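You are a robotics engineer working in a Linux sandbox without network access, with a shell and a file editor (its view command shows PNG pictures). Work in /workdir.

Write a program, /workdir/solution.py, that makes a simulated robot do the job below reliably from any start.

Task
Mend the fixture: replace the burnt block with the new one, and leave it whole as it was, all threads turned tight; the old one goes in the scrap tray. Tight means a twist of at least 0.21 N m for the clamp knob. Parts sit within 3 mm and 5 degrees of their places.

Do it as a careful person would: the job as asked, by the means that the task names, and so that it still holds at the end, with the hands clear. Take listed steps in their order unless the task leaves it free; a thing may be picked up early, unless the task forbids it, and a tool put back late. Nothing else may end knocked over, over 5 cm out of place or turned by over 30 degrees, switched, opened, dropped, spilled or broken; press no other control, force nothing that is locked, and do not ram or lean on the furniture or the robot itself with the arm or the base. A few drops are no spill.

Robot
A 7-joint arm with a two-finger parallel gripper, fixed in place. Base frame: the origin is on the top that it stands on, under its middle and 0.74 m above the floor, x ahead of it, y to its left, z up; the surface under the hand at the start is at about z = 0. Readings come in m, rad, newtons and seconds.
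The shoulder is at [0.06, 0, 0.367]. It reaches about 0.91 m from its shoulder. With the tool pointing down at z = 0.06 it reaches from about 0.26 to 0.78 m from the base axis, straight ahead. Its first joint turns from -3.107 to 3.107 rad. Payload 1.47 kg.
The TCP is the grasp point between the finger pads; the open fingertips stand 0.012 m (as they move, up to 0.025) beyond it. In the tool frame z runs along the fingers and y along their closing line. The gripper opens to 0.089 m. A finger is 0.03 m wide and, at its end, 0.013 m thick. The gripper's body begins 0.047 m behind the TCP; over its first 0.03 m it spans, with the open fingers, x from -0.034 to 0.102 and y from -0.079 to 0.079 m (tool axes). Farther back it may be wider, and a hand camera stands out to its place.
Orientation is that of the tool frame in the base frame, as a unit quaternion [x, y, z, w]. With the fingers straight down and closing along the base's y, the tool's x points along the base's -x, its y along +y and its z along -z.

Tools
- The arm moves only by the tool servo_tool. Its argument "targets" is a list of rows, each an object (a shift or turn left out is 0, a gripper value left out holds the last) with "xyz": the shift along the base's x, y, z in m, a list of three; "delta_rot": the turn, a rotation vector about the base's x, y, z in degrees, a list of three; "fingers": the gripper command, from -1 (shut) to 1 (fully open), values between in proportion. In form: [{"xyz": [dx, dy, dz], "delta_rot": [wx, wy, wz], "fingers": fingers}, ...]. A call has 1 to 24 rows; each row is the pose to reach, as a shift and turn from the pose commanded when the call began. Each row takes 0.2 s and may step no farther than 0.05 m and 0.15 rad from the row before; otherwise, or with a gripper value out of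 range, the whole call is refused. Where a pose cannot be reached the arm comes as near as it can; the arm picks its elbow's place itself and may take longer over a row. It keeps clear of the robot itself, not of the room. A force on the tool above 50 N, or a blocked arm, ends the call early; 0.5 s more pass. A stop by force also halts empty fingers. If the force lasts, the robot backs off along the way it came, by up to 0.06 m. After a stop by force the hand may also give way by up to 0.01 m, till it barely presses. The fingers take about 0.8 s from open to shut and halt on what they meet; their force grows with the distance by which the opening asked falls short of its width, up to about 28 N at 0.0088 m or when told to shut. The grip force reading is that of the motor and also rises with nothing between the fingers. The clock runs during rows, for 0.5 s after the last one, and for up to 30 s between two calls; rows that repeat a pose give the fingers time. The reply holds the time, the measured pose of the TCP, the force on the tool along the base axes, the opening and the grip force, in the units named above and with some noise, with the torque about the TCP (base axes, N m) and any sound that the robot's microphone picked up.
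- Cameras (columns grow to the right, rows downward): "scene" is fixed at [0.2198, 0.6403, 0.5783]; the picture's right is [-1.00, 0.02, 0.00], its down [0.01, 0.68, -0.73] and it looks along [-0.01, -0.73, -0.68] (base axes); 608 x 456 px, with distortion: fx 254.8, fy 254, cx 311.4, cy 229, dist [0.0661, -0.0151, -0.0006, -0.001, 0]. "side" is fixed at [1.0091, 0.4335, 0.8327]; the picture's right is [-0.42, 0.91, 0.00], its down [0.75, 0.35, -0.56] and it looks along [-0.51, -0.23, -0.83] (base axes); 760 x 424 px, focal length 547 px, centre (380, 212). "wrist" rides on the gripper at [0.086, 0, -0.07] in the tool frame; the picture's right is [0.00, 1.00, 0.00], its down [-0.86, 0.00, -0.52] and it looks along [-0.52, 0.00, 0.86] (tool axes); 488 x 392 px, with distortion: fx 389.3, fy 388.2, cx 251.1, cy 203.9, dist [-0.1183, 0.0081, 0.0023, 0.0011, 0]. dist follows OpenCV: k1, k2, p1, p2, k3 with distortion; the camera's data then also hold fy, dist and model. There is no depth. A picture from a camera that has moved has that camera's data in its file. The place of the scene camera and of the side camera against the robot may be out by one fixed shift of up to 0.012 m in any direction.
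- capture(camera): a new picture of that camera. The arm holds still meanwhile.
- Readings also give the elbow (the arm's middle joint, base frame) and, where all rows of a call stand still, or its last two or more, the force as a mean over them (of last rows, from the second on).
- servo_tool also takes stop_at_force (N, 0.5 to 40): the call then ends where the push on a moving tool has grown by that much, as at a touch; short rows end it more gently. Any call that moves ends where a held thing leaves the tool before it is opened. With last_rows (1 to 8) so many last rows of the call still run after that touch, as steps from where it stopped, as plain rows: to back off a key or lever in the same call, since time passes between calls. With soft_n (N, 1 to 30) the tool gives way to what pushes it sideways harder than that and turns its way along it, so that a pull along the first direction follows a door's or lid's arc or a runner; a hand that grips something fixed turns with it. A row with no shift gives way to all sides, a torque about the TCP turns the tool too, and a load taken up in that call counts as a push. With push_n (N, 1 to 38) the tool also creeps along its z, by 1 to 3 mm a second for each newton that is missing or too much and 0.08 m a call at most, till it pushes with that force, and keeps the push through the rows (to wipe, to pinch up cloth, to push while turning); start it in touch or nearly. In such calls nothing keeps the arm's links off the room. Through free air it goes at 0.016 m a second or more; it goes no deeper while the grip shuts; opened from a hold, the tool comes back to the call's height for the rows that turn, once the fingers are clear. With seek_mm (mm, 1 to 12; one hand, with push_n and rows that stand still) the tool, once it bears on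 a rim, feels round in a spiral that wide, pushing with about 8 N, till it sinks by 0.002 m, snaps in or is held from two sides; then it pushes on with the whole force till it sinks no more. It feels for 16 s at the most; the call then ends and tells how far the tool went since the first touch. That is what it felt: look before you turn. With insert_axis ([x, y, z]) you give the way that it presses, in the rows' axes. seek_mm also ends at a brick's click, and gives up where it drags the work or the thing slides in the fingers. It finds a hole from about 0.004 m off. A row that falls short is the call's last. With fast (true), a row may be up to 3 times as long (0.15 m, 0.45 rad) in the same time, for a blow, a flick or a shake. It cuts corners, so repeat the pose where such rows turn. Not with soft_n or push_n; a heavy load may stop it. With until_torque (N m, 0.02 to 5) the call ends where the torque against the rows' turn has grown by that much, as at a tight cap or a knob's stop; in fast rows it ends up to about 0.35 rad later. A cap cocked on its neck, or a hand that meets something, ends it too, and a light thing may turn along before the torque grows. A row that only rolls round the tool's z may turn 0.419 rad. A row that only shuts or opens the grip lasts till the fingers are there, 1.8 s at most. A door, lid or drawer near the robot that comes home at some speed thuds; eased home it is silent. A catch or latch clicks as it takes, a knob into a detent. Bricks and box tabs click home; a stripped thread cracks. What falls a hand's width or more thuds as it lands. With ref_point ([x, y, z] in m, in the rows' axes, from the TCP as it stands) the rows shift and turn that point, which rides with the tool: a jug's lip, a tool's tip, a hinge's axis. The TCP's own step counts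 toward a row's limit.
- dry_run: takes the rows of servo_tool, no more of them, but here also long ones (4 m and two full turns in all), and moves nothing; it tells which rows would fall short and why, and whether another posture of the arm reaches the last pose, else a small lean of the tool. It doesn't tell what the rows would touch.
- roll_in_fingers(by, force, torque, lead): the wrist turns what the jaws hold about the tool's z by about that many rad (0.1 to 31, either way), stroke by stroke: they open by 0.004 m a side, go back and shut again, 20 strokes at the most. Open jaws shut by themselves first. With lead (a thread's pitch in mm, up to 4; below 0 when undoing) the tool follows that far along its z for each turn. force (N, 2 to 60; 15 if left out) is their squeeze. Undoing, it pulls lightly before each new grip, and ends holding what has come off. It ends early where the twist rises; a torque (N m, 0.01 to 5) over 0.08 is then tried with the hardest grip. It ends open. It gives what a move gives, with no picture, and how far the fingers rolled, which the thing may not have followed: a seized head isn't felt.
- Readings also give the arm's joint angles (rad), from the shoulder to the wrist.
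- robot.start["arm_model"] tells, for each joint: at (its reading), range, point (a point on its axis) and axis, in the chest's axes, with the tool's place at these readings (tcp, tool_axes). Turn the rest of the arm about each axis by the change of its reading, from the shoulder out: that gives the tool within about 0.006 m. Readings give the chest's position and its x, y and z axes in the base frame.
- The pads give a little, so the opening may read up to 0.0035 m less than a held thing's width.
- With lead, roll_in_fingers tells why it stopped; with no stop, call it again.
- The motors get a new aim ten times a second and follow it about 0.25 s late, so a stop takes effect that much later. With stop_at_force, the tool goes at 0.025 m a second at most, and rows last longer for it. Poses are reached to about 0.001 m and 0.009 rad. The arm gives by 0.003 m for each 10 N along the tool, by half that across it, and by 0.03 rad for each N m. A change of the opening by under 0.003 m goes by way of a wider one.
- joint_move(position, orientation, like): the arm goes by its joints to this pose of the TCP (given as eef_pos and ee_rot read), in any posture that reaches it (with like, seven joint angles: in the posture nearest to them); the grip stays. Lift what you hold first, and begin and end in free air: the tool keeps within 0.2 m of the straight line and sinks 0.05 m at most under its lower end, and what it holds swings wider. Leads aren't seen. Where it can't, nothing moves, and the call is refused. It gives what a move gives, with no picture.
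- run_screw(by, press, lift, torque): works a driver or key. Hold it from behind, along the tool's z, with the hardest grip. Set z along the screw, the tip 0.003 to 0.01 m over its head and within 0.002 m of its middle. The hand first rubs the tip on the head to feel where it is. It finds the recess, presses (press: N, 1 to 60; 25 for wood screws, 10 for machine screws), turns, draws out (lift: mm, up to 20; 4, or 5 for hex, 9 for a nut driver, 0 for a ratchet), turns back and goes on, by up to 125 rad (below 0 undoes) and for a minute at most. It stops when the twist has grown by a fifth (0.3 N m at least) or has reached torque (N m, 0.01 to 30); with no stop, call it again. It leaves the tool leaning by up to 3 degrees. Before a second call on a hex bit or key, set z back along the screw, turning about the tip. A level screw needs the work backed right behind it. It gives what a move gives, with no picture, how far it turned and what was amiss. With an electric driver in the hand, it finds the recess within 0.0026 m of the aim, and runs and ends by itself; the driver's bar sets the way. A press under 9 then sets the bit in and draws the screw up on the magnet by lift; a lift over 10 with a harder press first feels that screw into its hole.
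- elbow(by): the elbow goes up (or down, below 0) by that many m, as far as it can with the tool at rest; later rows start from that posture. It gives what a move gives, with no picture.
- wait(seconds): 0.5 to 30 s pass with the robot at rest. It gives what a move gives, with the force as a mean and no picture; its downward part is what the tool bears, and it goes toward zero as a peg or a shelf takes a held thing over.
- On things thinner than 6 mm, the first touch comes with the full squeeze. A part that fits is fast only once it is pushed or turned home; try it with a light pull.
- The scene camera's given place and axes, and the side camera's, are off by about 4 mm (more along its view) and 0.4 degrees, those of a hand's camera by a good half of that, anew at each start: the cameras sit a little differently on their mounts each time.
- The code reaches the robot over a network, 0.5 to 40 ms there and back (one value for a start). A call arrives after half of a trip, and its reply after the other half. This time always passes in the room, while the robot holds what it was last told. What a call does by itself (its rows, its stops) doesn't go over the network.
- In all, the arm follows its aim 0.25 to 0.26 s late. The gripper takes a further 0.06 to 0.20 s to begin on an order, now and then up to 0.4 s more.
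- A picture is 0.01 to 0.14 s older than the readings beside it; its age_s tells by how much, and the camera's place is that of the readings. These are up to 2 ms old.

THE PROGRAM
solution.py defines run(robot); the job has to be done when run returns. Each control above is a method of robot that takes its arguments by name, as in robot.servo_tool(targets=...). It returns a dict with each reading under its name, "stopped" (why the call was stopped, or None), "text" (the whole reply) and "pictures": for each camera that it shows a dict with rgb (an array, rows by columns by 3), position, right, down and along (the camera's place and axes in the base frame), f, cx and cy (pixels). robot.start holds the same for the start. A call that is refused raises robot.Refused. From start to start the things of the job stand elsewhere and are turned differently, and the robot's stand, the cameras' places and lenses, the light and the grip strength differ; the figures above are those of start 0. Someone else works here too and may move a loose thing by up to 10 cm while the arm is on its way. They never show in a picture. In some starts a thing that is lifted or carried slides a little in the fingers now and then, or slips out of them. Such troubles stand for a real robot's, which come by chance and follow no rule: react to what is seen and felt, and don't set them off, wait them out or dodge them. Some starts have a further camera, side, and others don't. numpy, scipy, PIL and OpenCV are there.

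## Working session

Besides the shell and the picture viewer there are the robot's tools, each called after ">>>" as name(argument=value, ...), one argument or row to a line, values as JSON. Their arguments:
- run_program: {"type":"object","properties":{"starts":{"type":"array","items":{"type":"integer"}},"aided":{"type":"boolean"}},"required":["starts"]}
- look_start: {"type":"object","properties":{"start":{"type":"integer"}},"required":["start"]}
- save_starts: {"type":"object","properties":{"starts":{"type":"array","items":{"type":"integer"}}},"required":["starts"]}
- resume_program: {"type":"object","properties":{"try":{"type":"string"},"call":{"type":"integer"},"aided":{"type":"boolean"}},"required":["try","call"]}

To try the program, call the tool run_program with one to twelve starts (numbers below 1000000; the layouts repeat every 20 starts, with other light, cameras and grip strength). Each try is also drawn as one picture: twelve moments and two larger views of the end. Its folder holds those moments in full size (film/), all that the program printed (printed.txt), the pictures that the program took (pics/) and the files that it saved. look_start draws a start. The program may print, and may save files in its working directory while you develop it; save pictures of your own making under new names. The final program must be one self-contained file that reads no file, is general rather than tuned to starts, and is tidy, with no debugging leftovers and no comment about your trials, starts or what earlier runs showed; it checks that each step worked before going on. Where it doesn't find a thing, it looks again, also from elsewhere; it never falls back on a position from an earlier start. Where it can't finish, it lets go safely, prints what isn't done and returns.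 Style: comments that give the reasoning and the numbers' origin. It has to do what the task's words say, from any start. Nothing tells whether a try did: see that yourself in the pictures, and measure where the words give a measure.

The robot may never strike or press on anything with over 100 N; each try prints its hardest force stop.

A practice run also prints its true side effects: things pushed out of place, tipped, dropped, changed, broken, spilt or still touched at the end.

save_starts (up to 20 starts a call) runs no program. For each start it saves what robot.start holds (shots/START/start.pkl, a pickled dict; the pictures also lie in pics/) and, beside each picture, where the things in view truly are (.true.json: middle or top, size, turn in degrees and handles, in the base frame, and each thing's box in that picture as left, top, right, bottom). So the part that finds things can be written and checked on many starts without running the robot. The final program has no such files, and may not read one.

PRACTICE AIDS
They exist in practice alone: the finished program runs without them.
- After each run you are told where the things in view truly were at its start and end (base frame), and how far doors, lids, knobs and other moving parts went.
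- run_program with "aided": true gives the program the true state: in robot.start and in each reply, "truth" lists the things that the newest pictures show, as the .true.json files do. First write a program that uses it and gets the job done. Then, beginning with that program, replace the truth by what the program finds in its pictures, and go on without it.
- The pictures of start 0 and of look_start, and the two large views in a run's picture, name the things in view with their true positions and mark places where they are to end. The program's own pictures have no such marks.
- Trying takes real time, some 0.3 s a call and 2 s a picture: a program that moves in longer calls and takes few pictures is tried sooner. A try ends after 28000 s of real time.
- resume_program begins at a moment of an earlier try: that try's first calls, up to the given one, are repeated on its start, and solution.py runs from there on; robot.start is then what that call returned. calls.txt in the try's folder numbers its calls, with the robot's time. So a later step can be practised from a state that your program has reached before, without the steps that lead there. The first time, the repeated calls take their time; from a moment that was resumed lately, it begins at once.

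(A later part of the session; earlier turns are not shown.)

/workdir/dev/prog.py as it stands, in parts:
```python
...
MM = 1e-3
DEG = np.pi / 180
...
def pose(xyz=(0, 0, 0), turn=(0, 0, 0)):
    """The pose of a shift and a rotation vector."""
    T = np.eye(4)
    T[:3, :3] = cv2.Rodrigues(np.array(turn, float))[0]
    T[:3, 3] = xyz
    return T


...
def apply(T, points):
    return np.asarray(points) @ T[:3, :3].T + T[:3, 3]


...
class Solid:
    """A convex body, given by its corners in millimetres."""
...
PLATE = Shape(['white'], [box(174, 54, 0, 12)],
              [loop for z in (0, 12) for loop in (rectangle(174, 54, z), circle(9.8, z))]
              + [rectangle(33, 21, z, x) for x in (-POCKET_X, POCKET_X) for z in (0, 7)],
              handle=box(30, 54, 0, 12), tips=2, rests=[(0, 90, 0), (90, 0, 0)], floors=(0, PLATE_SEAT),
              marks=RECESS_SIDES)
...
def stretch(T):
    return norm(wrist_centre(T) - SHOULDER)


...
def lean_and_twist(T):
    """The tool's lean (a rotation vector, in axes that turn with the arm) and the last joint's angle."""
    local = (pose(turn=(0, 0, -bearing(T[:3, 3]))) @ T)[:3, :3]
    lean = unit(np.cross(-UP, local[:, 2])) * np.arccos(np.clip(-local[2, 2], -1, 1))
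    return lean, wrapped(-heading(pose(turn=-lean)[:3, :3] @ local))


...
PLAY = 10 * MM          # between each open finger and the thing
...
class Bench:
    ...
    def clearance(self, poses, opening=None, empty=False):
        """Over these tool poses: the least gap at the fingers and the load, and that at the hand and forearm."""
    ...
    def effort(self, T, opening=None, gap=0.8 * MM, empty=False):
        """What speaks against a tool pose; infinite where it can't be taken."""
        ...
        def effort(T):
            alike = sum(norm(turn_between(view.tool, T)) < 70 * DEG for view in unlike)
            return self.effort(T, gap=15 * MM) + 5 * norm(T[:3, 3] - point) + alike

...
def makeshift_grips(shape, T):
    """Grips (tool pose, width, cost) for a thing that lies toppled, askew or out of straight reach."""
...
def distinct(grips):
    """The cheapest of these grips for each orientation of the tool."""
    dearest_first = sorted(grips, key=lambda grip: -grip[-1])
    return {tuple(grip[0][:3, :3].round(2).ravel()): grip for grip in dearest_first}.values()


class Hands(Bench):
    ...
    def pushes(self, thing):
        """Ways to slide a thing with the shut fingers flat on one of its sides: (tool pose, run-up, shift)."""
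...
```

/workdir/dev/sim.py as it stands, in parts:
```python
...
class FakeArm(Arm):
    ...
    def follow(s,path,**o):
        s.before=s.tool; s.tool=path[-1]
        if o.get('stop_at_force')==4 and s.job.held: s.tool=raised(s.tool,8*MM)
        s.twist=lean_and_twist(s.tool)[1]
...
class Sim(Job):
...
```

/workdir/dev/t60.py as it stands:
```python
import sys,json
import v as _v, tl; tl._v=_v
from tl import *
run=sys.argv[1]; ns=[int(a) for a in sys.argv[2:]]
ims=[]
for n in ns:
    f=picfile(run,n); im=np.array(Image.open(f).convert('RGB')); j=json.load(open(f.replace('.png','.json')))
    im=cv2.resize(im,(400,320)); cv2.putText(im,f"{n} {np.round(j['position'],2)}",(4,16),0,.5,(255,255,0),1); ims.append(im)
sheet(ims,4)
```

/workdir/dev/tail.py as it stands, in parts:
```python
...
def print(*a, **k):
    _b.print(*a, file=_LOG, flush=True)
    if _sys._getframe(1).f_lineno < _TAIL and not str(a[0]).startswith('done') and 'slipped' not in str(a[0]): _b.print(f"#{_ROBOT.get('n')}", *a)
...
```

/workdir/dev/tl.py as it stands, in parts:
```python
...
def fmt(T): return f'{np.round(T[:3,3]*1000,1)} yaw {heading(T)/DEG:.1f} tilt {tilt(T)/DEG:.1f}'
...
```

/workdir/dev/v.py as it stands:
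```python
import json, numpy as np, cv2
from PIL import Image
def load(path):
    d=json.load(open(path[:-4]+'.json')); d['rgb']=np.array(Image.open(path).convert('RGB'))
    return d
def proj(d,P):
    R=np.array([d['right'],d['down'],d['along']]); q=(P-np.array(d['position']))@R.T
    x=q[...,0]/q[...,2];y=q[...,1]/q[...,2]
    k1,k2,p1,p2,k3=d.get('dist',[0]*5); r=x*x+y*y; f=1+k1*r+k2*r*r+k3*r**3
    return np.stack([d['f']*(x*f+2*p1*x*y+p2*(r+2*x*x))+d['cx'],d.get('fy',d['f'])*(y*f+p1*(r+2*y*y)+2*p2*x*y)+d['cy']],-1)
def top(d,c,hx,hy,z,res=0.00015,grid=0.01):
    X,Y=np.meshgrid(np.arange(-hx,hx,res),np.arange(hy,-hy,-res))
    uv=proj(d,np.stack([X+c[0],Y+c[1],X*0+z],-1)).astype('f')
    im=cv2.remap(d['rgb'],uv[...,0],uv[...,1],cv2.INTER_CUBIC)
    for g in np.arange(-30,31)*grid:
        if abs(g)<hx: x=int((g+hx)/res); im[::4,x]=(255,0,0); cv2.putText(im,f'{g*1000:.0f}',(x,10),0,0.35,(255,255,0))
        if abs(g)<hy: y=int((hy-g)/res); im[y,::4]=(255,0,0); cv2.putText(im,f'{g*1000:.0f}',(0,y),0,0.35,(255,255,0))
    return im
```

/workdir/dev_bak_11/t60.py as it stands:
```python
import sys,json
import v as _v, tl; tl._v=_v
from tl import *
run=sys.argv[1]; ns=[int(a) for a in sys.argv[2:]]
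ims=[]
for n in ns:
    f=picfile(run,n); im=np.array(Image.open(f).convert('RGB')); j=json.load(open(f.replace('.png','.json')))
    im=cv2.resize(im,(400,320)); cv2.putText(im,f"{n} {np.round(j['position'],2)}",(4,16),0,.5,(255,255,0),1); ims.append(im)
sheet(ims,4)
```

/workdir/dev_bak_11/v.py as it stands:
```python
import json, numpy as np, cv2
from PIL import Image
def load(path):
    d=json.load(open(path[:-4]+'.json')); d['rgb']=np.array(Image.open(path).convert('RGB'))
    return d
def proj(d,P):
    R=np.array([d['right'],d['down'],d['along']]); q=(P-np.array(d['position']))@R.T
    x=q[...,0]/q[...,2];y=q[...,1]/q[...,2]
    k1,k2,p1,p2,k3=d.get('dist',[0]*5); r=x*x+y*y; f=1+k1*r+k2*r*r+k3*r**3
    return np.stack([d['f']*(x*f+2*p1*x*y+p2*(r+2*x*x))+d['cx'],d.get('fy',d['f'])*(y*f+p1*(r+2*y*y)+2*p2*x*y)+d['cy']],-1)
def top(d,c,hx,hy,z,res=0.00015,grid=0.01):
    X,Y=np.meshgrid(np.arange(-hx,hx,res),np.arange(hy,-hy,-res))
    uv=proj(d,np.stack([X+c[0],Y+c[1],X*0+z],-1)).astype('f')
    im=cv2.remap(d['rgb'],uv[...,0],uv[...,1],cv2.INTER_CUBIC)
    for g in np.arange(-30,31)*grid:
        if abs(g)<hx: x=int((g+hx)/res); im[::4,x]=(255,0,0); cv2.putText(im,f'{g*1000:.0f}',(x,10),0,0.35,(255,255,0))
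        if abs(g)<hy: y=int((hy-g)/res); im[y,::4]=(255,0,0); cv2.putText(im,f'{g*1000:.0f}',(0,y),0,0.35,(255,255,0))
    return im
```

View /tmp/a.png

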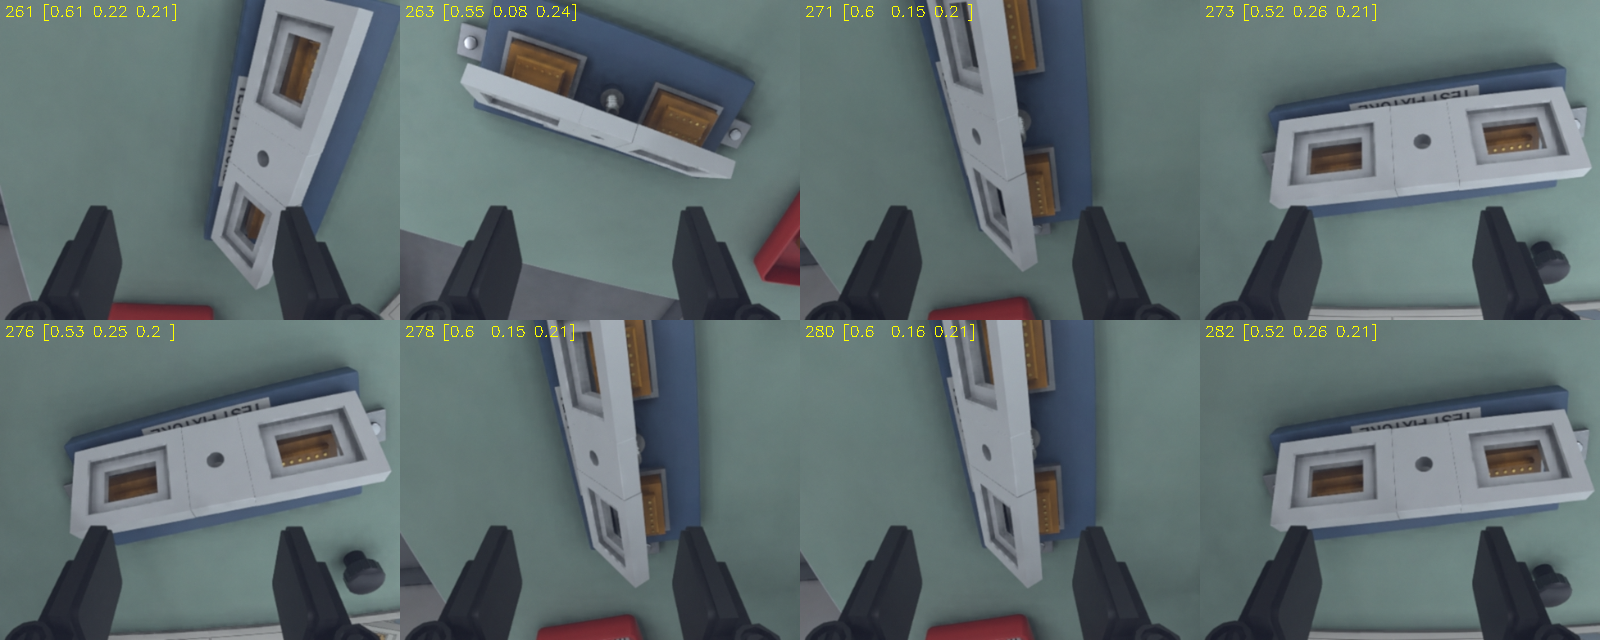

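```bash
cd /workdir/dev; cat t52.py | head -60; cat t68.py; cat t64.py; sed -n 1,80p sim.py
```

```text
import v as _v, tl; tl._v=_v
from tl import *
from multiprocessing import Pool
import sys,types
NAME=sys.argv[1]
def cases():
    out={}
    for f in sorted(glob.glob('../runs/*/log.txt')):
        run=f.split('/')[2]
        if int(run[:3])<30 or run.startswith('061'): continue
        L=open(f).read().split('\n'); fresh=False
        if not any('survey' in l for l in L): continue
        for l in L:
            m=re.search(r'close_on (\w+ ?\w*) \[.*?tilt ([\d.]+).*lean \[(.*?)\]',l)
            if m: fresh=m[1]==NAME and float(m[2])<1 and max(abs(float(a)) for a in m[3].split())<2
            m=re.search(r'#(\d+) grip '+NAME+r' (\w+) \[(.*?)\] pitch (-?[\d.]+)(.*)',l)
            if m and fresh:
                fresh=False; t=re.search(r'truetilt (\d+)',l)
                out[run[4:]]=(run,int(m[1]),[float(a) for a in m[3].split()],float(m[4]),t and int(t[1]))
    return list(out.values())
SHAPE={'new block':BLOCK,'burnt block':BURNT,'guide plate':PLATE}[NAME]
def one(c):
    run,n,g,p,t=c
    try: V=R(run,n,SHAPE.size[1])
    except Exception as e: return None
    rng=np.random.default_rng(n); res=[]
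    for k in range(3):
        me=types.SimpleNamespace(held=Thing('x',SHAPE),arm=types.SimpleNamespace(grip=pose(rng.normal(0,(.7,.2,.7))*MM)@inv(proper_grip(SHAPE))))
        seen=Hands.measure_grip(me,V); G=me.arm.grip
        res.append((*(G[:3,3]*1000),np.arctan2(G[0,2],-G[2,2])/DEG,likeness(HELD_BLOCK if SHAPE is BLOCK else SHAPE,[V],V.tool@G),seen,me.held.shaky))
    return c,np.array(res)
if __name__=='__main__':
    t=time.time(); out=[o for o in Pool(2).map(one,cases()) if o]; print(len(out),'%.0fs'%(time.time()-t))
    for c,r in out:
        if np.abs(r[:,3]-1).max()>2.2 or np.ptp(r[:,2])>1.5 or r[:,6].any(): print(c[0],c[1],'tt',c[4],' | '.join('%.1f %.1f p%.1f L%.2f%s%s'%(a[0],a[2],a[3],a[4],'' if a[5] else ' unseen',' shaky' if a[6] else '') for a in r))
    A=np.vstack([r for c,r in out]); print('median',np.median(A,0).round(2),'mad',np.median(abs(A-np.median(A,0)),0).round(2))
import v as _v, tl; tl._v=_v
from sim import *
def restore(f,s):
    d=pickle.load(open(f,'rb'))
    job=Sim(s,(Solid(d['outline']/MM),d['free'])); job.frame=d['frame']; job.pocket=d['pocket']; job.rng=np.random.default_rng(0)
    for k,v in d['T'].items(): getattr(job,k).pose=v['pose']
    c=d['outline']; job.airspace=Solid(np.vstack([c,c-job.leaflet.pose[:3,1]])/MM)
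    job.arm.follow([d['arm']['tool']]); job.arm.grip=d['arm']['grip']; job.arm.opening=d['arm']['opening']; job.held=getattr(job,d['held'])
    return job
for f in ('070_start2902/park_284','070_start2902/park_262','070_start2902/park_230'):
    job=restore(f'../runs/{f}.pkl',2); prog.print=lambda *a:job.log.append('!'+a[0][:45]); t=time.time()
    fo=job.arm.follow; gaps=[]
    def follow(path,**o):
        gaps.append(round(1000*min(map(job.wall_gap,path)))); return fo(path,**o)
    job.arm.follow=follow
    try: job.put_knob_on(); ok=True
    except Stuck: ok=False
    print(f,ok,round(time.time()-t),job.log,min(gaps))
import v as _v, tl; tl._v=_v
from sim import *
for s,name in ((2,'burnt'),(18,'new')):
    job=Sim(s,prepare(s)); job.rng=np.random.default_rng(0)
    for k,T in pickle.load(open(f'/tmp/stuck_{s}.pkl','rb')).items(): getattr(job,k).pose=T
    prog.print=lambda *a:job.log.append('!'+a[0][:45]); t=time.time()
    try:
        if name=='new': job.put_in_pocket(job.new,job.pocket)
        else: job.bring(job.burnt,lambda T:norm(T[:2,3]-job.tray.pose[:2,3])<.05,job.scrap)
        ok=True
    except Stuck: ok=False
    print(s,ok,round(time.time()-t),job.log[:12])
# geometry-only test of the planner: parts are moved / toppled at random, and the real bring() logic must get them home
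from tl import *
import prog, sys, builtins, collections
def parse(line):
    m=re.search(r'\[(.*?)\] yaw (\S+)',line); x=eval(m[1]); return level(x[0]*MM,x[1]*MM,float(m[2])*DEG,0)
def layouts():
    out={}
    for f in sorted(glob.glob('../runs/*/log.txt')):
        run=f.split('/')[2]
        if int(run[:3])<14: continue
        L=open(f).read().split('\n'); k=[i for i,l in enumerate(L) if l.startswith(' survey: frame')]
        if not k: continue
        k=k[0]; s=int(run.split('start')[1])
        try:
            P=[parse(L[k+i]) for i in range(4)]; t=[l for l in L if ' recognise' in l and 'scrap tray' in l]
            if t: P[2]=parse(t[-1])
            out[s%20]=(run,P,int(L[k+3].split('pocket')[1]))
        except Exception: pass
    return out
def prepare(s):
    run,(frame,leaf,tray,new),pocket=LAY[s]
    P=pickle.load(open(f'../shots/{s}/start.pkl','rb'))['pictures']
    outline=bench_outline([View(p,mount,np.eye(4),.089) if n=='wrist' else View(p) for n,p in P.items()])
    cells=np.insert(bench_cells(MAP_CELL),2,.002,axis=2)
    free=(outline.distance(cells)<0)&(norm(cells[...,:2]-frame[:2,3],axis=-1)<.5)
    for solid,T in [(BASE,frame),(TRAY.solids[0],tray),(BLOCK.solids[0],new)]+[(x,leaf) for x in LEAFLET.solids]:
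        free&=solid.distance(apply(inv(T),cells))>.005
    return outline,free
import v as _v
class Log(list): pass
class FakeArm(Arm):
    def __init__(s,T): s.tool=s.before=T; s.mount=mount; s.opening=.089; s.grip=None; s.twist=lean_and_twist(T)[1]; s.joints=[0]*7; s.reply={'grasp_force':20}
    def do(s,*a,**k): return None
    def follow(s,path,**o):
        s.before=s.tool; s.tool=path[-1]
        if o.get('stop_at_force')==4 and s.job.held: s.tool=raised(s.tool,8*MM)
        s.twist=lean_and_twist(s.tool)[1]
    def set_opening(s,o): s.opening=min(o,.089)
    def raise_elbow(s): pass
    def elbow_droop(s): return 0
prog.fit_at_rest=lambda shape,views,T:T
prog.likeness=lambda *a:1
class Dummy:
    def share(s,*a): return 0
class Sim(Job):
    def __init__(s,start,prep):
        run,(frame,leaf,tray,new),s.pocket=LAY[start]
        class R: start=s0
        Bench.__init__(s,R) if False else None
        s.arm=FakeArm(tool_pose(np.r_[frame[:2,3],.2],0)); s.arm.job=s
        s.outline,free=prep; s.free=free.copy(); s.frame=frame
        s.leaflet=Thing('leaflet',LEAFLET,leaf); s.tray=Thing('scrap tray',TRAY,tray)
        s.knob=Thing('knob',KNOB,s.seat(KNOB_SEAT)); s.plate=Thing('guide plate',PLATE,s.seat(PLATE_SEAT))
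        s.burnt=Thing('burnt block',BURNT,s.seat(POCKET_FLOOR,s.pocket)); s.sound=Thing('sound block',BLOCK,s.seat(POCKET_FLOOR,-s.pocket))
        s.new=Thing('new block',BLOCK,new); s.parts=[s.knob,s.plate,s.burnt,s.sound,s.new]; s.things=s.parts+[s.tray,s.leaflet]
        c=s.outline.corners; s.airspace=Solid(np.vstack([c,c-leaf[:3,1]])/MM)
        s.held=None; s.failed=[]; s.cramped=[]; s.log=[]
    def look(s,at=None): return Dummy()
    def locate(s,thing):
        try: s.viewpoint(apply(thing.pose,thing.shape.middle),.13)
        except Trouble as t: s.log.append('noview')
        return []
    def measure_grip(s,v): return True
    def close_on(s,thing,tool,width):
        s.arm.follow([tool]); s.arm.opening=width; s.held,s.arm.grip=thing,inv(tool)@thing.pose
        s.log.append(f'pick{width*1000:.0f}/{norm(lean_and_twist(tool)[0])/DEG:.0f}')
    def let_go(s):
        t=s.held; Job.let_go(s)
        if t.shape.lowest(t.pose)<10*MM:
            T=t.pose if t is s.knob and tilt(t.pose)>30*DEG else levelled(t.shape,t.pose)
            t.pose=raised(T,-t.shape.lowest(T)); t.pose=pose((*s.rng.normal(0,.7*MM,2),0))@t.pose
            s.log.append(f'down{np.round(t.pose[:2,3]*1000).astype(int).tolist()}t{tilt(t.pose)/DEG:.0f}')
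        else: t.pose=raised(t.pose,3*MM); s.log.append('seat')
    def unscrew(s):
        s.arm.follow([tool_pose(np.r_[s.frame[:2,3],.054+proper_grip(KNOB)[2,3]],0)]); s.arm.opening=.032
        s.held,s.arm.grip=s.knob,inv(proper_grip(KNOB)); s.lift()
    def disturb(s,t,mode):
        rng=s.rng; base=t.pose[:2,3]
        if mode=='drop': base=base+(s.frame[:2,3]-base)*rng.random()
        for _ in range(300):
```

```bash
cd /workdir/dev; cat tail.py; grep -n "" ../runs/071_start3006/log.txt | sed -n 55,110p | cut -c1-220
```

```text
# ---- development logging
import time as _time
_ROBOT = {}
import builtins as _b, sys as _sys
_LOG = open('log.txt', 'w')
def print(*a, **k):
    _b.print(*a, file=_LOG, flush=True)
    if _sys._getframe(1).f_lineno < _TAIL and not str(a[0]).startswith('done') and 'slipped' not in str(a[0]): _b.print(f"#{_ROBOT.get('n')}", *a)
_TAIL = _sys._getframe().f_lineno
def _fmt(T): return 'None' if T is None else f'{np.round(T[:3,3]*1000,1).tolist()} yaw {heading(T)/DEG:.1f} tilt {tilt(T)/DEG:.1f}'
_NAMES = {'knob': 'clamp knob', 'guide plate': 'guide plate', 'burnt block': 'burnt block', 'new block': 'block', 'sound block': 'block', 'scrap tray': 'scrap tray', 'leaflet': 'fixture leaflet'}
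def _err(thing, T):
    c = apply(T, thing.shape.middle)
    L = [t for t in _ROBOT.get('truth', []) if t['name'] == _NAMES[thing.name]]
    if not L: return ''
    t = min(L, key=lambda t: norm(np.array(t['centre']) - c))
    return f" ERR {np.round((c-t['centre'])*1000,1).tolist()} dyaw {wrapped(heading(T)-t['yaw']*DEG,np.pi)/DEG:.1f} truetilt {t['tilt']}"
def _wrap(cls, name, after=None, before=None):
    f = getattr(cls, name)
    def g(self, *a, **k):
        if before: before(self, *a, **k)
        r = f(self, *a, **k)
        if after: after(self, r, *a, **k)
        return r
    setattr(cls, name, g)
def _picture(self, camera):
    r = self.robot.capture(camera=camera); _ROBOT['n'] = _ROBOT.get('n', 0) + 1
    _ROBOT['truth'] = r.get('truth', []); return r['pictures'][camera]
Arm.picture = _picture
def _do(self, r, control, **k):
    _ROBOT['n'] = _ROBOT.get('n', 0) + 1; p = self.reply
    t = k.get('targets', [])
    if r or control != 'servo_tool' or 'push_n' in k or 'reach' in p['text'] or 'sound' in p['text'] or 'hear' in p['text'] or (len(t) == 1 and 'fingers' in t[0]):
        extra = ' | '.join(l for l in p['text'].split('\n') if not l.startswith(('eef', 'ee_rot', 'joint', 'elbow', 'chest', 'clock', 'stops so')))
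        if control != 'wait': print(f"   #{_ROBOT['n']} t={p['clock']} {control}", {a: b for a, b in k.items() if a != 'targets'}, p['eef_pos'], f'j7 {self.twist:.2f}', extra[:330])
_wrap(Arm, 'do', _do)
_wrap(Arm, 'raise_elbow', before=lambda s: print(f"   #{_ROBOT['n']} at", s.reply['eef_pos'], s.reply['joint angles'], 'lack', round(elbow_above(wrist_centre(s.tool))[2] - s.reply['elbow'][2], 3)))
_wrap(Arm, 'settle', lambda s, r, goal, about=(0,0,0), **k: print(f"   #{_ROBOT['n']} settled", np.round((apply(s.tool,about)-apply(goal,about))*1000,1), np.round(turn_between(goal,s.tool)/DEG,1)))
_wrap(Bench, 'recognise', lambda s, r, thing, *a: print(f" #{_ROBOT['n']} recognise{len(a[0])} {thing.name} {r[0]:.2f} {_fmt(r[1])}{_err(thing, r[1])}"))
_wrap(Bench, 'survey', lambda s, r: print(' survey: frame', _fmt(s.frame), _err(s.plate, s.plate.pose), 'corr', np.round(s.arm.correction[:3,3]*1000,1), np.round(turn_between(np.eye(4), s.arm.correction)/DEG,2), '\n  leaflet', _fmt(s.leaflet.pose), '\n  tray', _fmt(s.tray.pose), '\n  new', _fmt(s.new.pose), 'pocket', s.pocket))
_wrap(Hands, 'measure_grip', lambda s, r, v: print(f" #{_ROBOT['n']} grip {s.held.name} {r} {np.round(s.arm.grip[:3,3]*1000,1)} pitch {np.arctan2(s.arm.grip[0,2],-s.arm.grip[2,2])/DEG:.1f}{_err(s.held, s.arm.tool @ s.arm.grip)}"))
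_wrap(Hands, 'close_on', before=lambda s, thing, tool, width: print(f" #{_ROBOT['n']} close_on {thing.name} {_fmt(thing.pose)}{_err(thing, thing.pose)} lean {np.round(lean_and_twist(tool)[0]/DEG)} twist {lean_and_twist(tool)[1]:.2f} w {width:.3f}"))
_wrap(Bench, 'lose', before=lambda s: _b.print(f"#{_ROBOT['n']} {'inj' if _ROBOT.get('inj') == _ROBOT['n'] else 'LOST'} {s.held.name} z {(s.arm.tool @ s.arm.grip)[2, 3]:.3f}"))
_wrap(Hands, 'let_go', before=lambda s: print(f" #{_ROBOT['n']} let_go {s.held.name} {_fmt(s.arm.tool @ s.arm.grip)}"))
_likeness = likeness
def likeness(shape, views, T):
    r = _likeness(shape, views, T)
    if _ROBOT.get('k', 0) != _ROBOT['n']:
        _ROBOT['k'] = _ROBOT['n']; print(f"      like {r:.2f} edges {agreement(shape, views, T):.2f} colour {min(colour_share(shape, v, T) for v in views):.2f}")
    return r
_INJECT = 0.0
_follow = Arm.follow
def _drop(self, path, **options):
    job = _ROBOT['job']; rng = _ROBOT['rng']
    long = len(path) > 3 and job.held and (not options or options.get('stop_at_force') == 15)
    key = long and (job.held.name, job.burnt.pose is not None and norm(job.burnt.pose[:2, 3] - job.frame[:2, 3]) < .1)
    if long and key not in _ROBOT.setdefault('keys', set()) and rng.random() < _INJECT * (0.3 if options else 2):
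        _ROBOT['keys'].add(key)
        _ROBOT['drops'] = _ROBOT.get('drops', 0) + 1
        k = int(rng.integers(len(path) // 2, len(path)) if options else rng.integers(1, min(len(path), 7))); leg = (path + [path[-1]] * 3)[:k + 3]
        start = self.before = self.tool; f = float(min(2 * (self.opening + 0.012) / FULL_OPENING - 1, 1))
        rows = [dict({'xyz': (T[:3, 3] - start[:3, 3]).tolist(), 'delta_rot': (turn_between(start, T) / DEG).tolist()}, **({'fingers': f} if j >= k else {})) for j, T in enumerate(leg)]
        self.do('servo_tool', targets=rows[:24]); self.follow([raised(self.tool, 0.02)]); self.before = start; self.set_opening(0)
        _ROBOT['inj'] = _ROBOT['n']
        return 'the held thing left the tool'
    return _follow(self, path, **options)
Arm.follow = _drop
def _init(self, r, robot):
    _ROBOT['job'] = self; _ROBOT['rng'] = np.random.default_rng(int(robot.start['pictures']['wrist']['rgb'].sum()))
_wrap(Bench, '__init__', _init)
_run = run
def run(robot):
    t = _time.process_time()
    try: _run(robot)
    finally: _b.print('cpu', round(_time.process_time() - t), 'calls', _ROBOT.get('n'))
_TEST = None
if _TEST == 'flip':
    _lift = Hands.lift
    def _flip(self, j5):
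        arm = self.arm; self.rise()
        self.travel(tool_pose(self.over_bench(0.45), 1.0))
        j = arm.joints
        arm.swing(tool_pose(arm.tool[:3, 3], 1.0, (0.15 * np.sign(j5), 0, 0)), [*j[:4], j5, -1.2, j[6] - np.pi])
        print('  flipped', arm.joints)
    def _lift2(self):
        _lift(self)
        if self.held is self.burnt and not _ROBOT.get('f1'):
            _ROBOT['f1'] = 1; _flip(self, 2.95); self.arm.joints[4] = 2.95; raise Trouble('test flip held')
    Hands.lift = _lift2
    _survey = Bench.survey
    def _survey2(self):
        _survey(self); _flip(self, -2.8)
    Bench.survey = _survey2
if _TEST in ('flip', 'upend'):
    _wrong = wrong_face
    def wrong_face(shape, views, T):
        if _ROBOT.get('lie') and shape is PLATE and abs(T[2, 2]) > 0.7:
            return _wrong(shape, views, T @ shape.upended)
        return _wrong(shape, views, T)
    _put = Job.put_in_seat
    def _put2(self, thing, seat, stages):
        if thing is self.plate:
            _ROBOT['lie'] = True; thing.pose = thing.pose @ PLATE.upended; creases = PLATE.creases
            PLATE.creases = [apply(PLATE.upended, c) for c in creases]
            self.bring(thing, lambda T: tilt(T) < 10 * DEG, self.park)
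            _ROBOT['lie'] = False; PLATE.creases = creases; thing.pose = thing.pose @ PLATE.upended; print('  lie ends')
        _put(self, thing, seat, stages)
    Job.put_in_seat = _put2
if _TEST == 'bridge':
    _choose = Hands.choose_grip
    def _choose2(self, thing, seats):
        if thing is self.plate and _ROBOT.get('b', 0) < 3:
            _ROBOT['b'] = _ROBOT.get('b', 0) + 1
            if _ROBOT['b'] == 2:
                options = [o for o in makeshift_grips(PLATE, thing.pose) if o[1] == BRIDGE * MM]
                return min(options, key=lambda o: self.effort(o[0], o[1] + 2 * PLAY))[:2] if print('  bridge efforts', [self.effort(o[0], o[1] + 2 * PLAY) for o in options]) is None else None
        return _choose(self, thing, seats)
    Hands.choose_grip = _choose2
if _TEST == 'near':
    _pocket = Job.put_in_pocket
    def _pocket2(self, block, x):
        if block is self.new:
            for far, ang in ((0.19, 0.1), (0.172, -0.15)):
                xy = np.array([0.06 + far * np.cos(ang), far * np.sin(ang)]); yaw = _ROBOT['rng'].uniform(0, 6.28)
                try:
                    self.bring(block, lambda T: norm(T[:2, 3] - xy) < 0.012, lambda: self.set_down([(xy, yaw + k * np.pi / 2, -l * DEG, l / 10) for k in range(4) for l in (12, 18)]) , ())
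                    _b.print('placed', far)
                except Stuck: _b.print('not placed', far)
                if self.held: self.park()
        _pocket(self, block, x)
    Job.put_in_pocket = _pocket2
    _steps = Job.steps
    Job.steps = lambda self: _steps(self)[:5]
if _TEST == 'axial':
    def _topple(self):
        global setting_down
        knob = self.knob; _choose = Hands.choose_grip; _down = setting_down
        def pitch(T): g = inv(T) @ knob.pose; return np.arctan2(g[0, 2], -g[2, 2])
        def only(keep):
            def choose(self, thing, seats):
                o = [o for o in makeshift_grips(KNOB, thing.pose) if keep(o)]
                o = min(o, key=lambda o: o[2] + self.grip_effort(*o[:2])); print('  forced', o[1:], self.grip_effort(*o[:2])); return o[:2]
            return choose
        Hands.choose_grip = only(lambda o: abs(pitch(o[0]) - 55 * DEG) < 2 * DEG and o[1] > .031)
        self.pick(knob, self.locate(knob), ())
        setting_down = lambda shape, grip, s=0: (pointing_down((0, 0, 0), 0) @ pose(turn=(0, -35 * DEG, 0)), 0)
        self.park(); setting_down = _down
        Hands.choose_grip = only(lambda o: o[1] < .031)
        self.pick(knob, self.locate(knob), ())
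        Hands.choose_grip = _choose
    _steps = Job.steps
    Job.steps = lambda self: _steps(self)[:2] + [('topple', lambda: _topple(self))] + _steps(self)[-1:]
_wrap(Hands, 'push_clear', lambda s, r, thing: _b.print(f"#{_ROBOT['n']} dragged {thing.name} to {_fmt(thing.pose)}"), lambda s, thing: print(f" #{_ROBOT['n']} drag {thing.name} from {_fmt(thing.pose)}"))
if _TEST == 'drag':
    _choose = Hands.choose_grip
    def _choose3(self, thing, seats):
        if thing.pose[2, 3] < 0.01 and thing.name not in _ROBOT.setdefault('dr', set()):
            _ROBOT['dr'].add(thing.name); return None
        return _choose(self, thing, seats)
    Hands.choose_grip = _choose3
if _TEST == 'edge':
    def _edge(self):
        global setting_down
        plate = self.plate; _choose = Hands.choose_grip; _down = setting_down
        def only(keep):
            def choose(self, thing, seats):
                o = [o for o in makeshift_grips(PLATE, thing.pose) if keep(o)]
                o = min(o, key=lambda o: o[2] + self.grip_effort(*o[:2])); print('  forced', o[1:], self.grip_effort(*o[:2])); return o[:2]
            return choose
        def lean(o): return np.arcsin(o[0][2, 0])
        for w in (0.054, 0.012):
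            views = self.locate(plate)
            Hands.choose_grip = only(lambda o: abs(abs(lean(o)) - 55 * DEG) < 2 * DEG and abs(o[1] - w) < .001)
            self.pick(plate, views, ())
            setting_down = lambda shape, grip, s=0: (pointing_down((0, 0, 0), 0) @ pose(turn=(0, -35 * DEG, 0)), 1)
            self.park(); setting_down = _down
        Hands.choose_grip = _choose
    _steps = Job.steps
    Job.steps = lambda self: _steps(self)[:3] + [('edge', lambda: _edge(self))] + _steps(self)[-2:-1]
Job.torque = 0
if _TEST == 'aside':
    _choose = Hands.choose_grip; _pushes = Hands.pushes
    def _choose4(self, thing, seats):
        if thing is self.new and not _ROBOT.get('pushed'):
            _ROBOT['pushed'] = True; return None
        return _choose(self, thing, seats)
    Hands.choose_grip = _choose4
    def _pushes4(self, thing):
        _effort = self.effort
        self.effort = lambda T, *a, **k: _effort(T, *a, **k) + 3 * (abs(lean_and_twist(T)[0][0]) < 10 * DEG)
        out = list(_pushes(self, thing)); del self.effort
        print('  pushes', sorted({tuple(np.round(lean_and_twist(p[0])[0] / DEG)) for p in out}))
        return out
    Hands.pushes = _pushes4
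import pickle as _pickle
def _dump(s, tag):
    d = {k: v for k, v in s.__dict__.items() if k not in ('overviews', 'arm', 'airspace', 'outline', 'things', 'parts', 'held') and not isinstance(v, Thing)}
    d['T'] = {k: dict(pose=v.pose, cramped=v.cramped, shaky=v.shaky) for k, v in s.__dict__.items() if isinstance(v, Thing) and k != 'held'}
    d['held'] = next((k for k, v in s.__dict__.items() if v is s.held and k != 'held'), None) if s.held else None
    d['outline'] = s.outline.corners
    d['arm'] = {k: v for k, v in s.arm.__dict__.items() if k not in ('robot', 'reply')}
    d['reply'] = {k: v for k, v in s.arm.reply.items() if k != 'pictures'}
    _pickle.dump(d, open(f"{tag}_{_ROBOT['n']}.pkl", 'wb'))
_wrap(Hands, 'park', before=lambda s: _dump(s, 'park'))
if _TEST == 'tight':
    _choose = Hands.choose_grip
    Hands.choose_grip = lambda self, thing, seats, play=PLAY: None if play == PLAY else _choose(self, thing, seats, play)
    Hands.push_clear = lambda self, thing: False
55:   #59 at [0.4678, 0.2027, 0.1653] [0.335, 0.215, 0.126, 2.295, -0.044, 0.628, -1.749] lack -0.001
56:      like 0.99 edges 0.99 colour 0.87
57: #60 recognise1 guide plate 0.99 [469.8, 200.3, 30.0] yaw 0.1 tilt 0.0 ERR [-0.2, 0.3, 0.0] dyaw 0.1 truetilt 0
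58:   #61 t=273.6 servo_tool {} [0.4679, 0.2028, 0.1653] j7 -1.75 force: [0.0, -0.3, -0.4] | mean force: [-0.08, -0.12, 0.02] | wrist_torque: [-0.01, 0.0, 0.01] | width: 0.0741 | grasp_force: 0.1
59:   #63 at [0.4691, 0.1999, 0.0715] [0.59, 0.468, -0.12, 2.288, 0.143, 0.394, 0.346] lack 0.001
60:      like 0.98 edges 0.98 colour 0.82
61: #64 close_on guide plate [469.7, 200.4, 30.0] yaw 0.1 tilt 0.0 ERR [-0.3, 0.4, 0.0] dyaw 0.1 truetilt 0 lean [ 0.  0. -0.] twist 0.45 w 0.054
62:   #70 settled [ 0.4  0.1 -0.7] [-0.  -0.   0.4]
63:   #71 t=287.9 servo_tool {} [0.4699, 0.2006, 0.054] j7 0.34 force: [0.5, -0.6, 0.1] | mean force: [-0.09, 0.14, 0.05] | wrist_torque: [0.0, 0.03, -0.01] | width: 0.0539 | grasp_force: 28.3
64:   #75 t=294.6 servo_tool {} [0.5607, 0.1621, 0.1118] j7 0.22 force: [0.4, 0.5, 0.7] | mean force: [-0.21, 0.13, 0.28] | wrist_torque: [0.03, 0.01, 0.0] | width: 0.0 | grasp_force: 21.3
65:the guide plate has slipped out of the fingers; trying again
66:   #76 t=296.3 servo_tool {} [0.5607, 0.1621, 0.1118] j7 0.22 force: [0.0, 0.7, 0.4] | mean force: [-0.03, 0.05, -0.07] | wrist_torque: [-0.01, 0.0, 0.01] | width: 0.0602 | grasp_force: 0.0
67:   #77 at [0.5084, 0.1864, 0.1358] [0.501, 0.363, -0.108, 2.183, 0.075, 0.597, 0.162] lack 0.001
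68:      like 0.16 edges 0.41 colour 0.23
69: #78 recognise1 guide plate 1.00 [542.6, 142.0, 10.1] yaw -0.0 tilt 22.5 ERR [-0.3, 0.7, -0.4] dyaw -0.0 truetilt 23
70:   #79 at [0.5432, 0.1362, 0.1452] [0.667, 0.417, -0.403, 2.105, 0.264, 0.67, 1.381] lack 0.004
71:   #80 t=312.1 elbow {'by': 0.0071702309292532825} [0.5435, 0.1364, 0.1457] j7 1.45 force: [0.5, 0.1, -0.2] | wrist_torque: [-0.02, -0.02, 0.0] | width: 0.0602 | grasp_force: 0.0
72:      like 1.00 edges 1.00 colour 0.84
73: #81 recognise1 guide plate 1.00 [542.6, 141.7, 10.3] yaw 0.1 tilt 22.9 ERR [-0.4, 0.4, -0.1] dyaw 0.1 truetilt 23
74: #81 recognise2 guide plate 1.00 [542.5, 141.9, 9.9] yaw 0.0 tilt 22.4 ERR [-0.4, 0.6, -0.6] dyaw 0.0 truetilt 23
75: #81 drag guide plate from [542.5, 141.9, 9.9] yaw 0.0 tilt 22.4
76:the fingers have no room at the guide plate; trying again
77:   #82 at [0.5433, 0.1374, 0.1454] [0.504, 0.393, -0.232, 2.112, 0.145, 0.649, 1.344] lack 0.0
78:      like 1.00 edges 1.00 colour 0.85
79: #83 recognise1 guide plate 1.00 [542.5, 142.1, 10.3] yaw 0.1 tilt 22.9 ERR [-0.4, 0.7, -0.2] dyaw 0.1 truetilt 23
80:   #84 at [0.5457, 0.1397, 0.1457] [0.255, 0.391, 0.026, 2.1, -0.019, 0.653, 0.014] lack -0.001
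81:      like 0.96 edges 0.96 colour 0.89
82: #85 recognise1 guide plate 0.96 [542.4, 142.0, 10.2] yaw 0.0 tilt 22.5 ERR [-0.5, 0.7, -0.2] dyaw 0.0 truetilt 23
83: #85 recognise2 guide plate 0.96 [542.5, 142.0, 10.3] yaw 0.0 tilt 22.5 ERR [-0.5, 0.7, -0.1] dyaw 0.0 truetilt 23
84: #85 drag guide plate from [542.5, 142.0, 10.3] yaw 0.0 tilt 22.5
85:the fingers have no room at the guide plate; trying again
86:   #86 at [0.545, 0.1408, 0.1457] [0.258, 0.391, 0.026, 2.1, -0.019, 0.653, 0.026] lack -0.001
87:      like 0.96 edges 0.96 colour 0.88
88: #87 recognise1 guide plate 0.96 [542.7, 142.0, 10.3] yaw 0.0 tilt 22.5 ERR [-0.3, 0.7, -0.2] dyaw 0.0 truetilt 23
89:   #88 at [0.5442, 0.137, 0.1452] [0.513, 0.396, -0.243, 2.11, 0.152, 0.648, 1.461] lack 0.001
90:      like 1.00 edges 1.00 colour 0.85
91: #89 recognise1 guide plate 1.00 [542.3, 142.0, 10.3] yaw 0.1 tilt 23.0 ERR [-0.7, 0.6, -0.2] dyaw 0.1 truetilt 23
92: #89 recognise2 guide plate 0.96 [542.4, 142.0, 10.1] yaw 0.0 tilt 22.4 ERR [-0.6, 0.7, -0.4] dyaw 0.0 truetilt 23
93: #89 drag guide plate from [542.4, 142.0, 10.1] yaw 0.0 tilt 22.4
94:the fingers have no room at the guide plate; trying again
95:   #90 at [0.5428, 0.1373, 0.1464] [0.494, 0.387, -0.222, 2.115, 0.138, 0.648, 1.354] lack 0.005
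96:   #91 t=338.1 elbow {'by': 0.007524362660321413} [0.5428, 0.1372, 0.1464] j7 1.35 force: [-0.2, -0.4, 0.2] | wrist_torque: [0.01, 0.03, 0.0] | width: 0.0602 | grasp_force: 0.0
97:      like 1.00 edges 1.00 colour 0.85
98: #92 recognise1 guide plate 1.00 [542.5, 141.9, 10.5] yaw 0.1 tilt 22.9 ERR [-0.5, 0.6, 0.0] dyaw 0.1 truetilt 23
99:   #93 at [0.5455, 0.1404, 0.1463] [0.25, 0.389, 0.035, 2.101, -0.03, 0.649, 0.026] lack -0.001
100:      like 0.96 edges 0.96 colour 0.89
101: #94 recognise1 guide plate 0.96 [542.3, 141.8, 10.2] yaw 0.0 tilt 22.4 ERR [-0.7, 0.5, -0.2] dyaw 0.0 truetilt 23
102: #94 recognise2 guide plate 0.96 [542.5, 141.9, 10.5] yaw 0.0 tilt 22.6 ERR [-0.5, 0.6, 0.1] dyaw 0.0 truetilt 23
103: #94 drag guide plate from [542.5, 141.9, 10.5] yaw 0.0 tilt 22.6
104:the fingers have no room at the guide plate; trying again
105:   #95 at [0.5455, 0.1405, 0.1463] [0.253, 0.389, 0.031, 2.101, -0.028, 0.649, 0.042] lack -0.001
106:      like 0.97 edges 0.97 colour 0.88
107: #96 recognise1 guide plate 0.97 [542.4, 142.4, 10.3] yaw 0.0 tilt 22.5 ERR [-0.6, 1.1, -0.2] dyaw 0.0 truetilt 23
108:   #97 at [0.5429, 0.137, 0.1446] [0.501, 0.393, -0.23, 2.117, 0.15, 0.644, 1.459] lack 0.002
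109:      like 1.00 edges 1.00 colour 0.85
110: #98 recognise1 guide plate 1.00 [542.5, 142.1, 10.4] yaw 0.1 tilt 22.9 ERR [-0.4, 0.7, -0.1] dyaw 0.1 truetilt 23
```

```bash
cd /workdir/dev; export OMP_NUM_THREADS=1; ls ../runs/071_start3006/*.pkl ../runs/071_start3000/*.pkl; sed -n 10,20p ../runs/071_start3006/log.txt | cut -c1-200; sed -n 10,20p ../runs/071_start3000/log.txt | cut -c1-200; python3 t60.py 071_start3006 78 81 85 89
cat > t70.py <<'E'
import v as _v, tl; tl._v=_v
from sim import *
def restore(f,s):
    d=pickle.load(open(f,'rb'))
    job=Sim(s,(Solid(d['outline']/MM),d['free'])); job.frame=d['frame']; job.pocket=d['pocket']; job.rng=np.random.default_rng(0)
    for k,v in d['T'].items(): getattr(job,k).pose=v['pose']
    c=d['outline']; job.airspace=Solid(np.vstack([c,c-job.leaflet.pose[:3,1]])/MM)
    job.arm.follow([d['arm']['tool']]); job.arm.grip=d['arm']['grip']; job.arm.opening=d['arm']['opening']; job.held=getattr(job,d['held'])
    return job
def why(job,T,op):
    lean,twist=lean_and_twist(T)
    return f'lean {np.round(lean/DEG)} twist {twist:.2f} stretch {stretch(T):.3f} clear {np.round(np.array(job.clearance([T],op,True))*1000,1)} eff {job.effort(T,op,empty=True):.1f}'
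if __name__=='__main__':
    job=restore(sorted(glob.glob('../runs/071_start3006/park_7*.pkl'))[0],6); job.held=None
    print(fmt(job.frame),fmt(job.leaflet.pose),fmt(job.knob.pose),fmt(job.new.pose),fmt(job.tray.pose))
    job.plate.pose=pose((.5425,.142,.0102),(22.5*DEG,0,0))
    print(np.round(apply(job.plate.pose,PLATE.corners)*1000))
    for T,w,c in distinct(makeshift_grips(PLATE,job.plate.pose)): print(round(w,3),round(c,1),why(job,T,w+2*PLAY))
    T=job.plate.pose; job.plate.pose=T
    P=list(job.pushes(job.plate)); print(len(P))
    for t,r,s in P[::15]: print(np.round(r*1000),np.round(t[:3,3]*1000),why(job,t,0))
E
python3 t70.py
```

```text
../runs/071_start3000/park_178.pkl
../runs/071_start3000/park_210.pkl
../runs/071_start3000/park_50.pkl
../runs/071_start3000/park_66.pkl
../runs/071_start3000/park_99.pkl
../runs/071_start3006/park_49.pkl
../runs/071_start3006/park_72.pkl
   #15 at [0.4473, 0.2446, 0.1699] [0.326, 0.22, 0.236, 2.276, -0.084, 0.654, -0.618] lack -0.0
   #17 at [0.4916, 0.1551, 0.1702] [0.361, 0.211, -0.016, 2.279, 0.003, 0.648, 0.674] lack 0.001
   #19 at [0.4904, 0.1566, 0.1704] [0.606, 0.216, -0.257, 2.281, 0.089, 0.651, 2.183] lack 0.003
 survey: frame [469.7, 200.4, -0.0] yaw -0.0 tilt 0.0  ERR [-0.3, 0.4, -0.0] dyaw -0.0 truetilt 0 corr [ 1.8 -0.4 -2.1] [-0.28 -0.07  0.07] 
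  leaflet [443.2, -24.3, 0.0] yaw 176.0 tilt 0.0 
  tray [276.1, 225.7, 0.0] yaw 2.0 tilt 0.0 
  new [735.8, -15.8, 0.0] yaw 15.0 tilt 0.0 pocket -52
done: find the fixture, the new block and the tray
   #21 at [0.4656, 0.2097, 0.1567] [0.592, 0.241, -0.113, 2.29, 0.044, 0.614, 1.564] lack 0.002
      like 1.00 edges 1.00 colour 0.96
 #22 recognise1 knob 1.00 [470.1, 200.0, 42.8] yaw 0.9 tilt 0.0 ERR [0.1, 0.0, 0.8] dyaw 0.9 truetilt 0
   #16 at [0.5658, 0.1653, 0.1697] [0.03, 0.435, 0.304, 1.972, -0.178, 0.764, -0.665] lack 0.001
   #18 at [0.4734, 0.1348, 0.1696] [-0.298, 0.182, 0.606, 2.365, -0.168, 0.632, -2.234] lack 0.002
 survey: frame [519.7, 150.2, 0.0] yaw 0.2 tilt 0.0  ERR [-0.3, 0.2, 0.0] dyaw 0.2 truetilt 0 corr [ 2.7 -1.4  3.2] [-0.54  0.3  -0.38] 
  leaflet [513.1, -142.4, -0.0] yaw 171.0 tilt 0.0 
  tray [247.1, 219.1, 0.0] yaw 6.0 tilt 0.0 
  new [752.6, 249.2, 0.0] yaw 68.0 tilt 0.0 pocket -52
done: find the fixture, the new block and the tray
   #20 at [0.5223, 0.1409, 0.1575] [-0.133, 0.34, 0.435, 2.176, -0.236, 0.67, -1.417] lack 0.004
   #21 t=48.9 elbow {'by': 0.006801363458325269} [0.5225, 0.1407, 0.1578] j7 -1.47 force: [0.1, 0.4, -1.0] | wrist_torque: [-0.01, 0.0, 0.02] | width: 0.0888 | grasp_force: 0.0
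      like 1.00 edges 1.00 colour 0.96
 #22 recognise1 knob 1.00 [519.4, 150.3, 42.0] yaw -0.3 tilt 0.0 ERR [-0.6, 0.3, -0.0] dyaw -0.3 truetilt 0
[469.7 200.4  -0. ] yaw -0.0 tilt 0.0 [443.2 -24.3   0. ] yaw 176.0 tilt 0.0 [481.2 324.8   0. ] yaw -29.3 tilt 0.0 [735.8 -15.8   0. ] yaw 15.0 tilt 0.0 [276.1 225.7   0. ] yaw 2.0 tilt 0.0
[[455. 117.  -0.]
 [455. 112.  11.]
 [455. 167.  21.]
 [455. 162.  32.]
 [630. 117.  -0.]
 [630. 112.  11.]
 [630. 167.  21.]
 [630. 162.  32.]]
0.054 2.6 lean [24.  2. -0.] twist -2.91 stretch 0.458 clear [  3.5 -35.9] eff inf
0.054 2.6 lean [ 19. -14.   0.] twist -2.85 stretch 0.390 clear [  3.5 -32.3] eff inf
0.054 2.6 lean [ 19. -14.   0.] twist 0.29 stretch 0.390 clear [  3.5 -32.3] eff inf
0.054 2.6 lean [24.  2. -0.] twist 0.23 stretch 0.458 clear [  3.5 -35.9] eff inf
0.056 2 lean [22. -6.  0.] twist -1.31 stretch 0.423 clear [  1.3 -36.9] eff inf
0.056 2 lean [22. -6.  0.] twist 1.83 stretch 0.423 clear [  1.3 -36.9] eff inf
45
[5. 0. 0.] [430. 138.  31.] lean [ -1. -15.   0.] twist 0.36 stretch 0.283 clear [ 2.9 24.7] eff 0.4
[0. 5. 0.] [548.  93.  31.] lean [-1. 15.  0.] twist -1.38 stretch 0.493 clear [ 2.9 27.2] eff 0.5
[-5.  0.  0.] [650. 140.  27.] lean [ 0.  0. -0.] twist 0.23 stretch 0.538 clear [ 2.9 20.7] eff 0.3
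```

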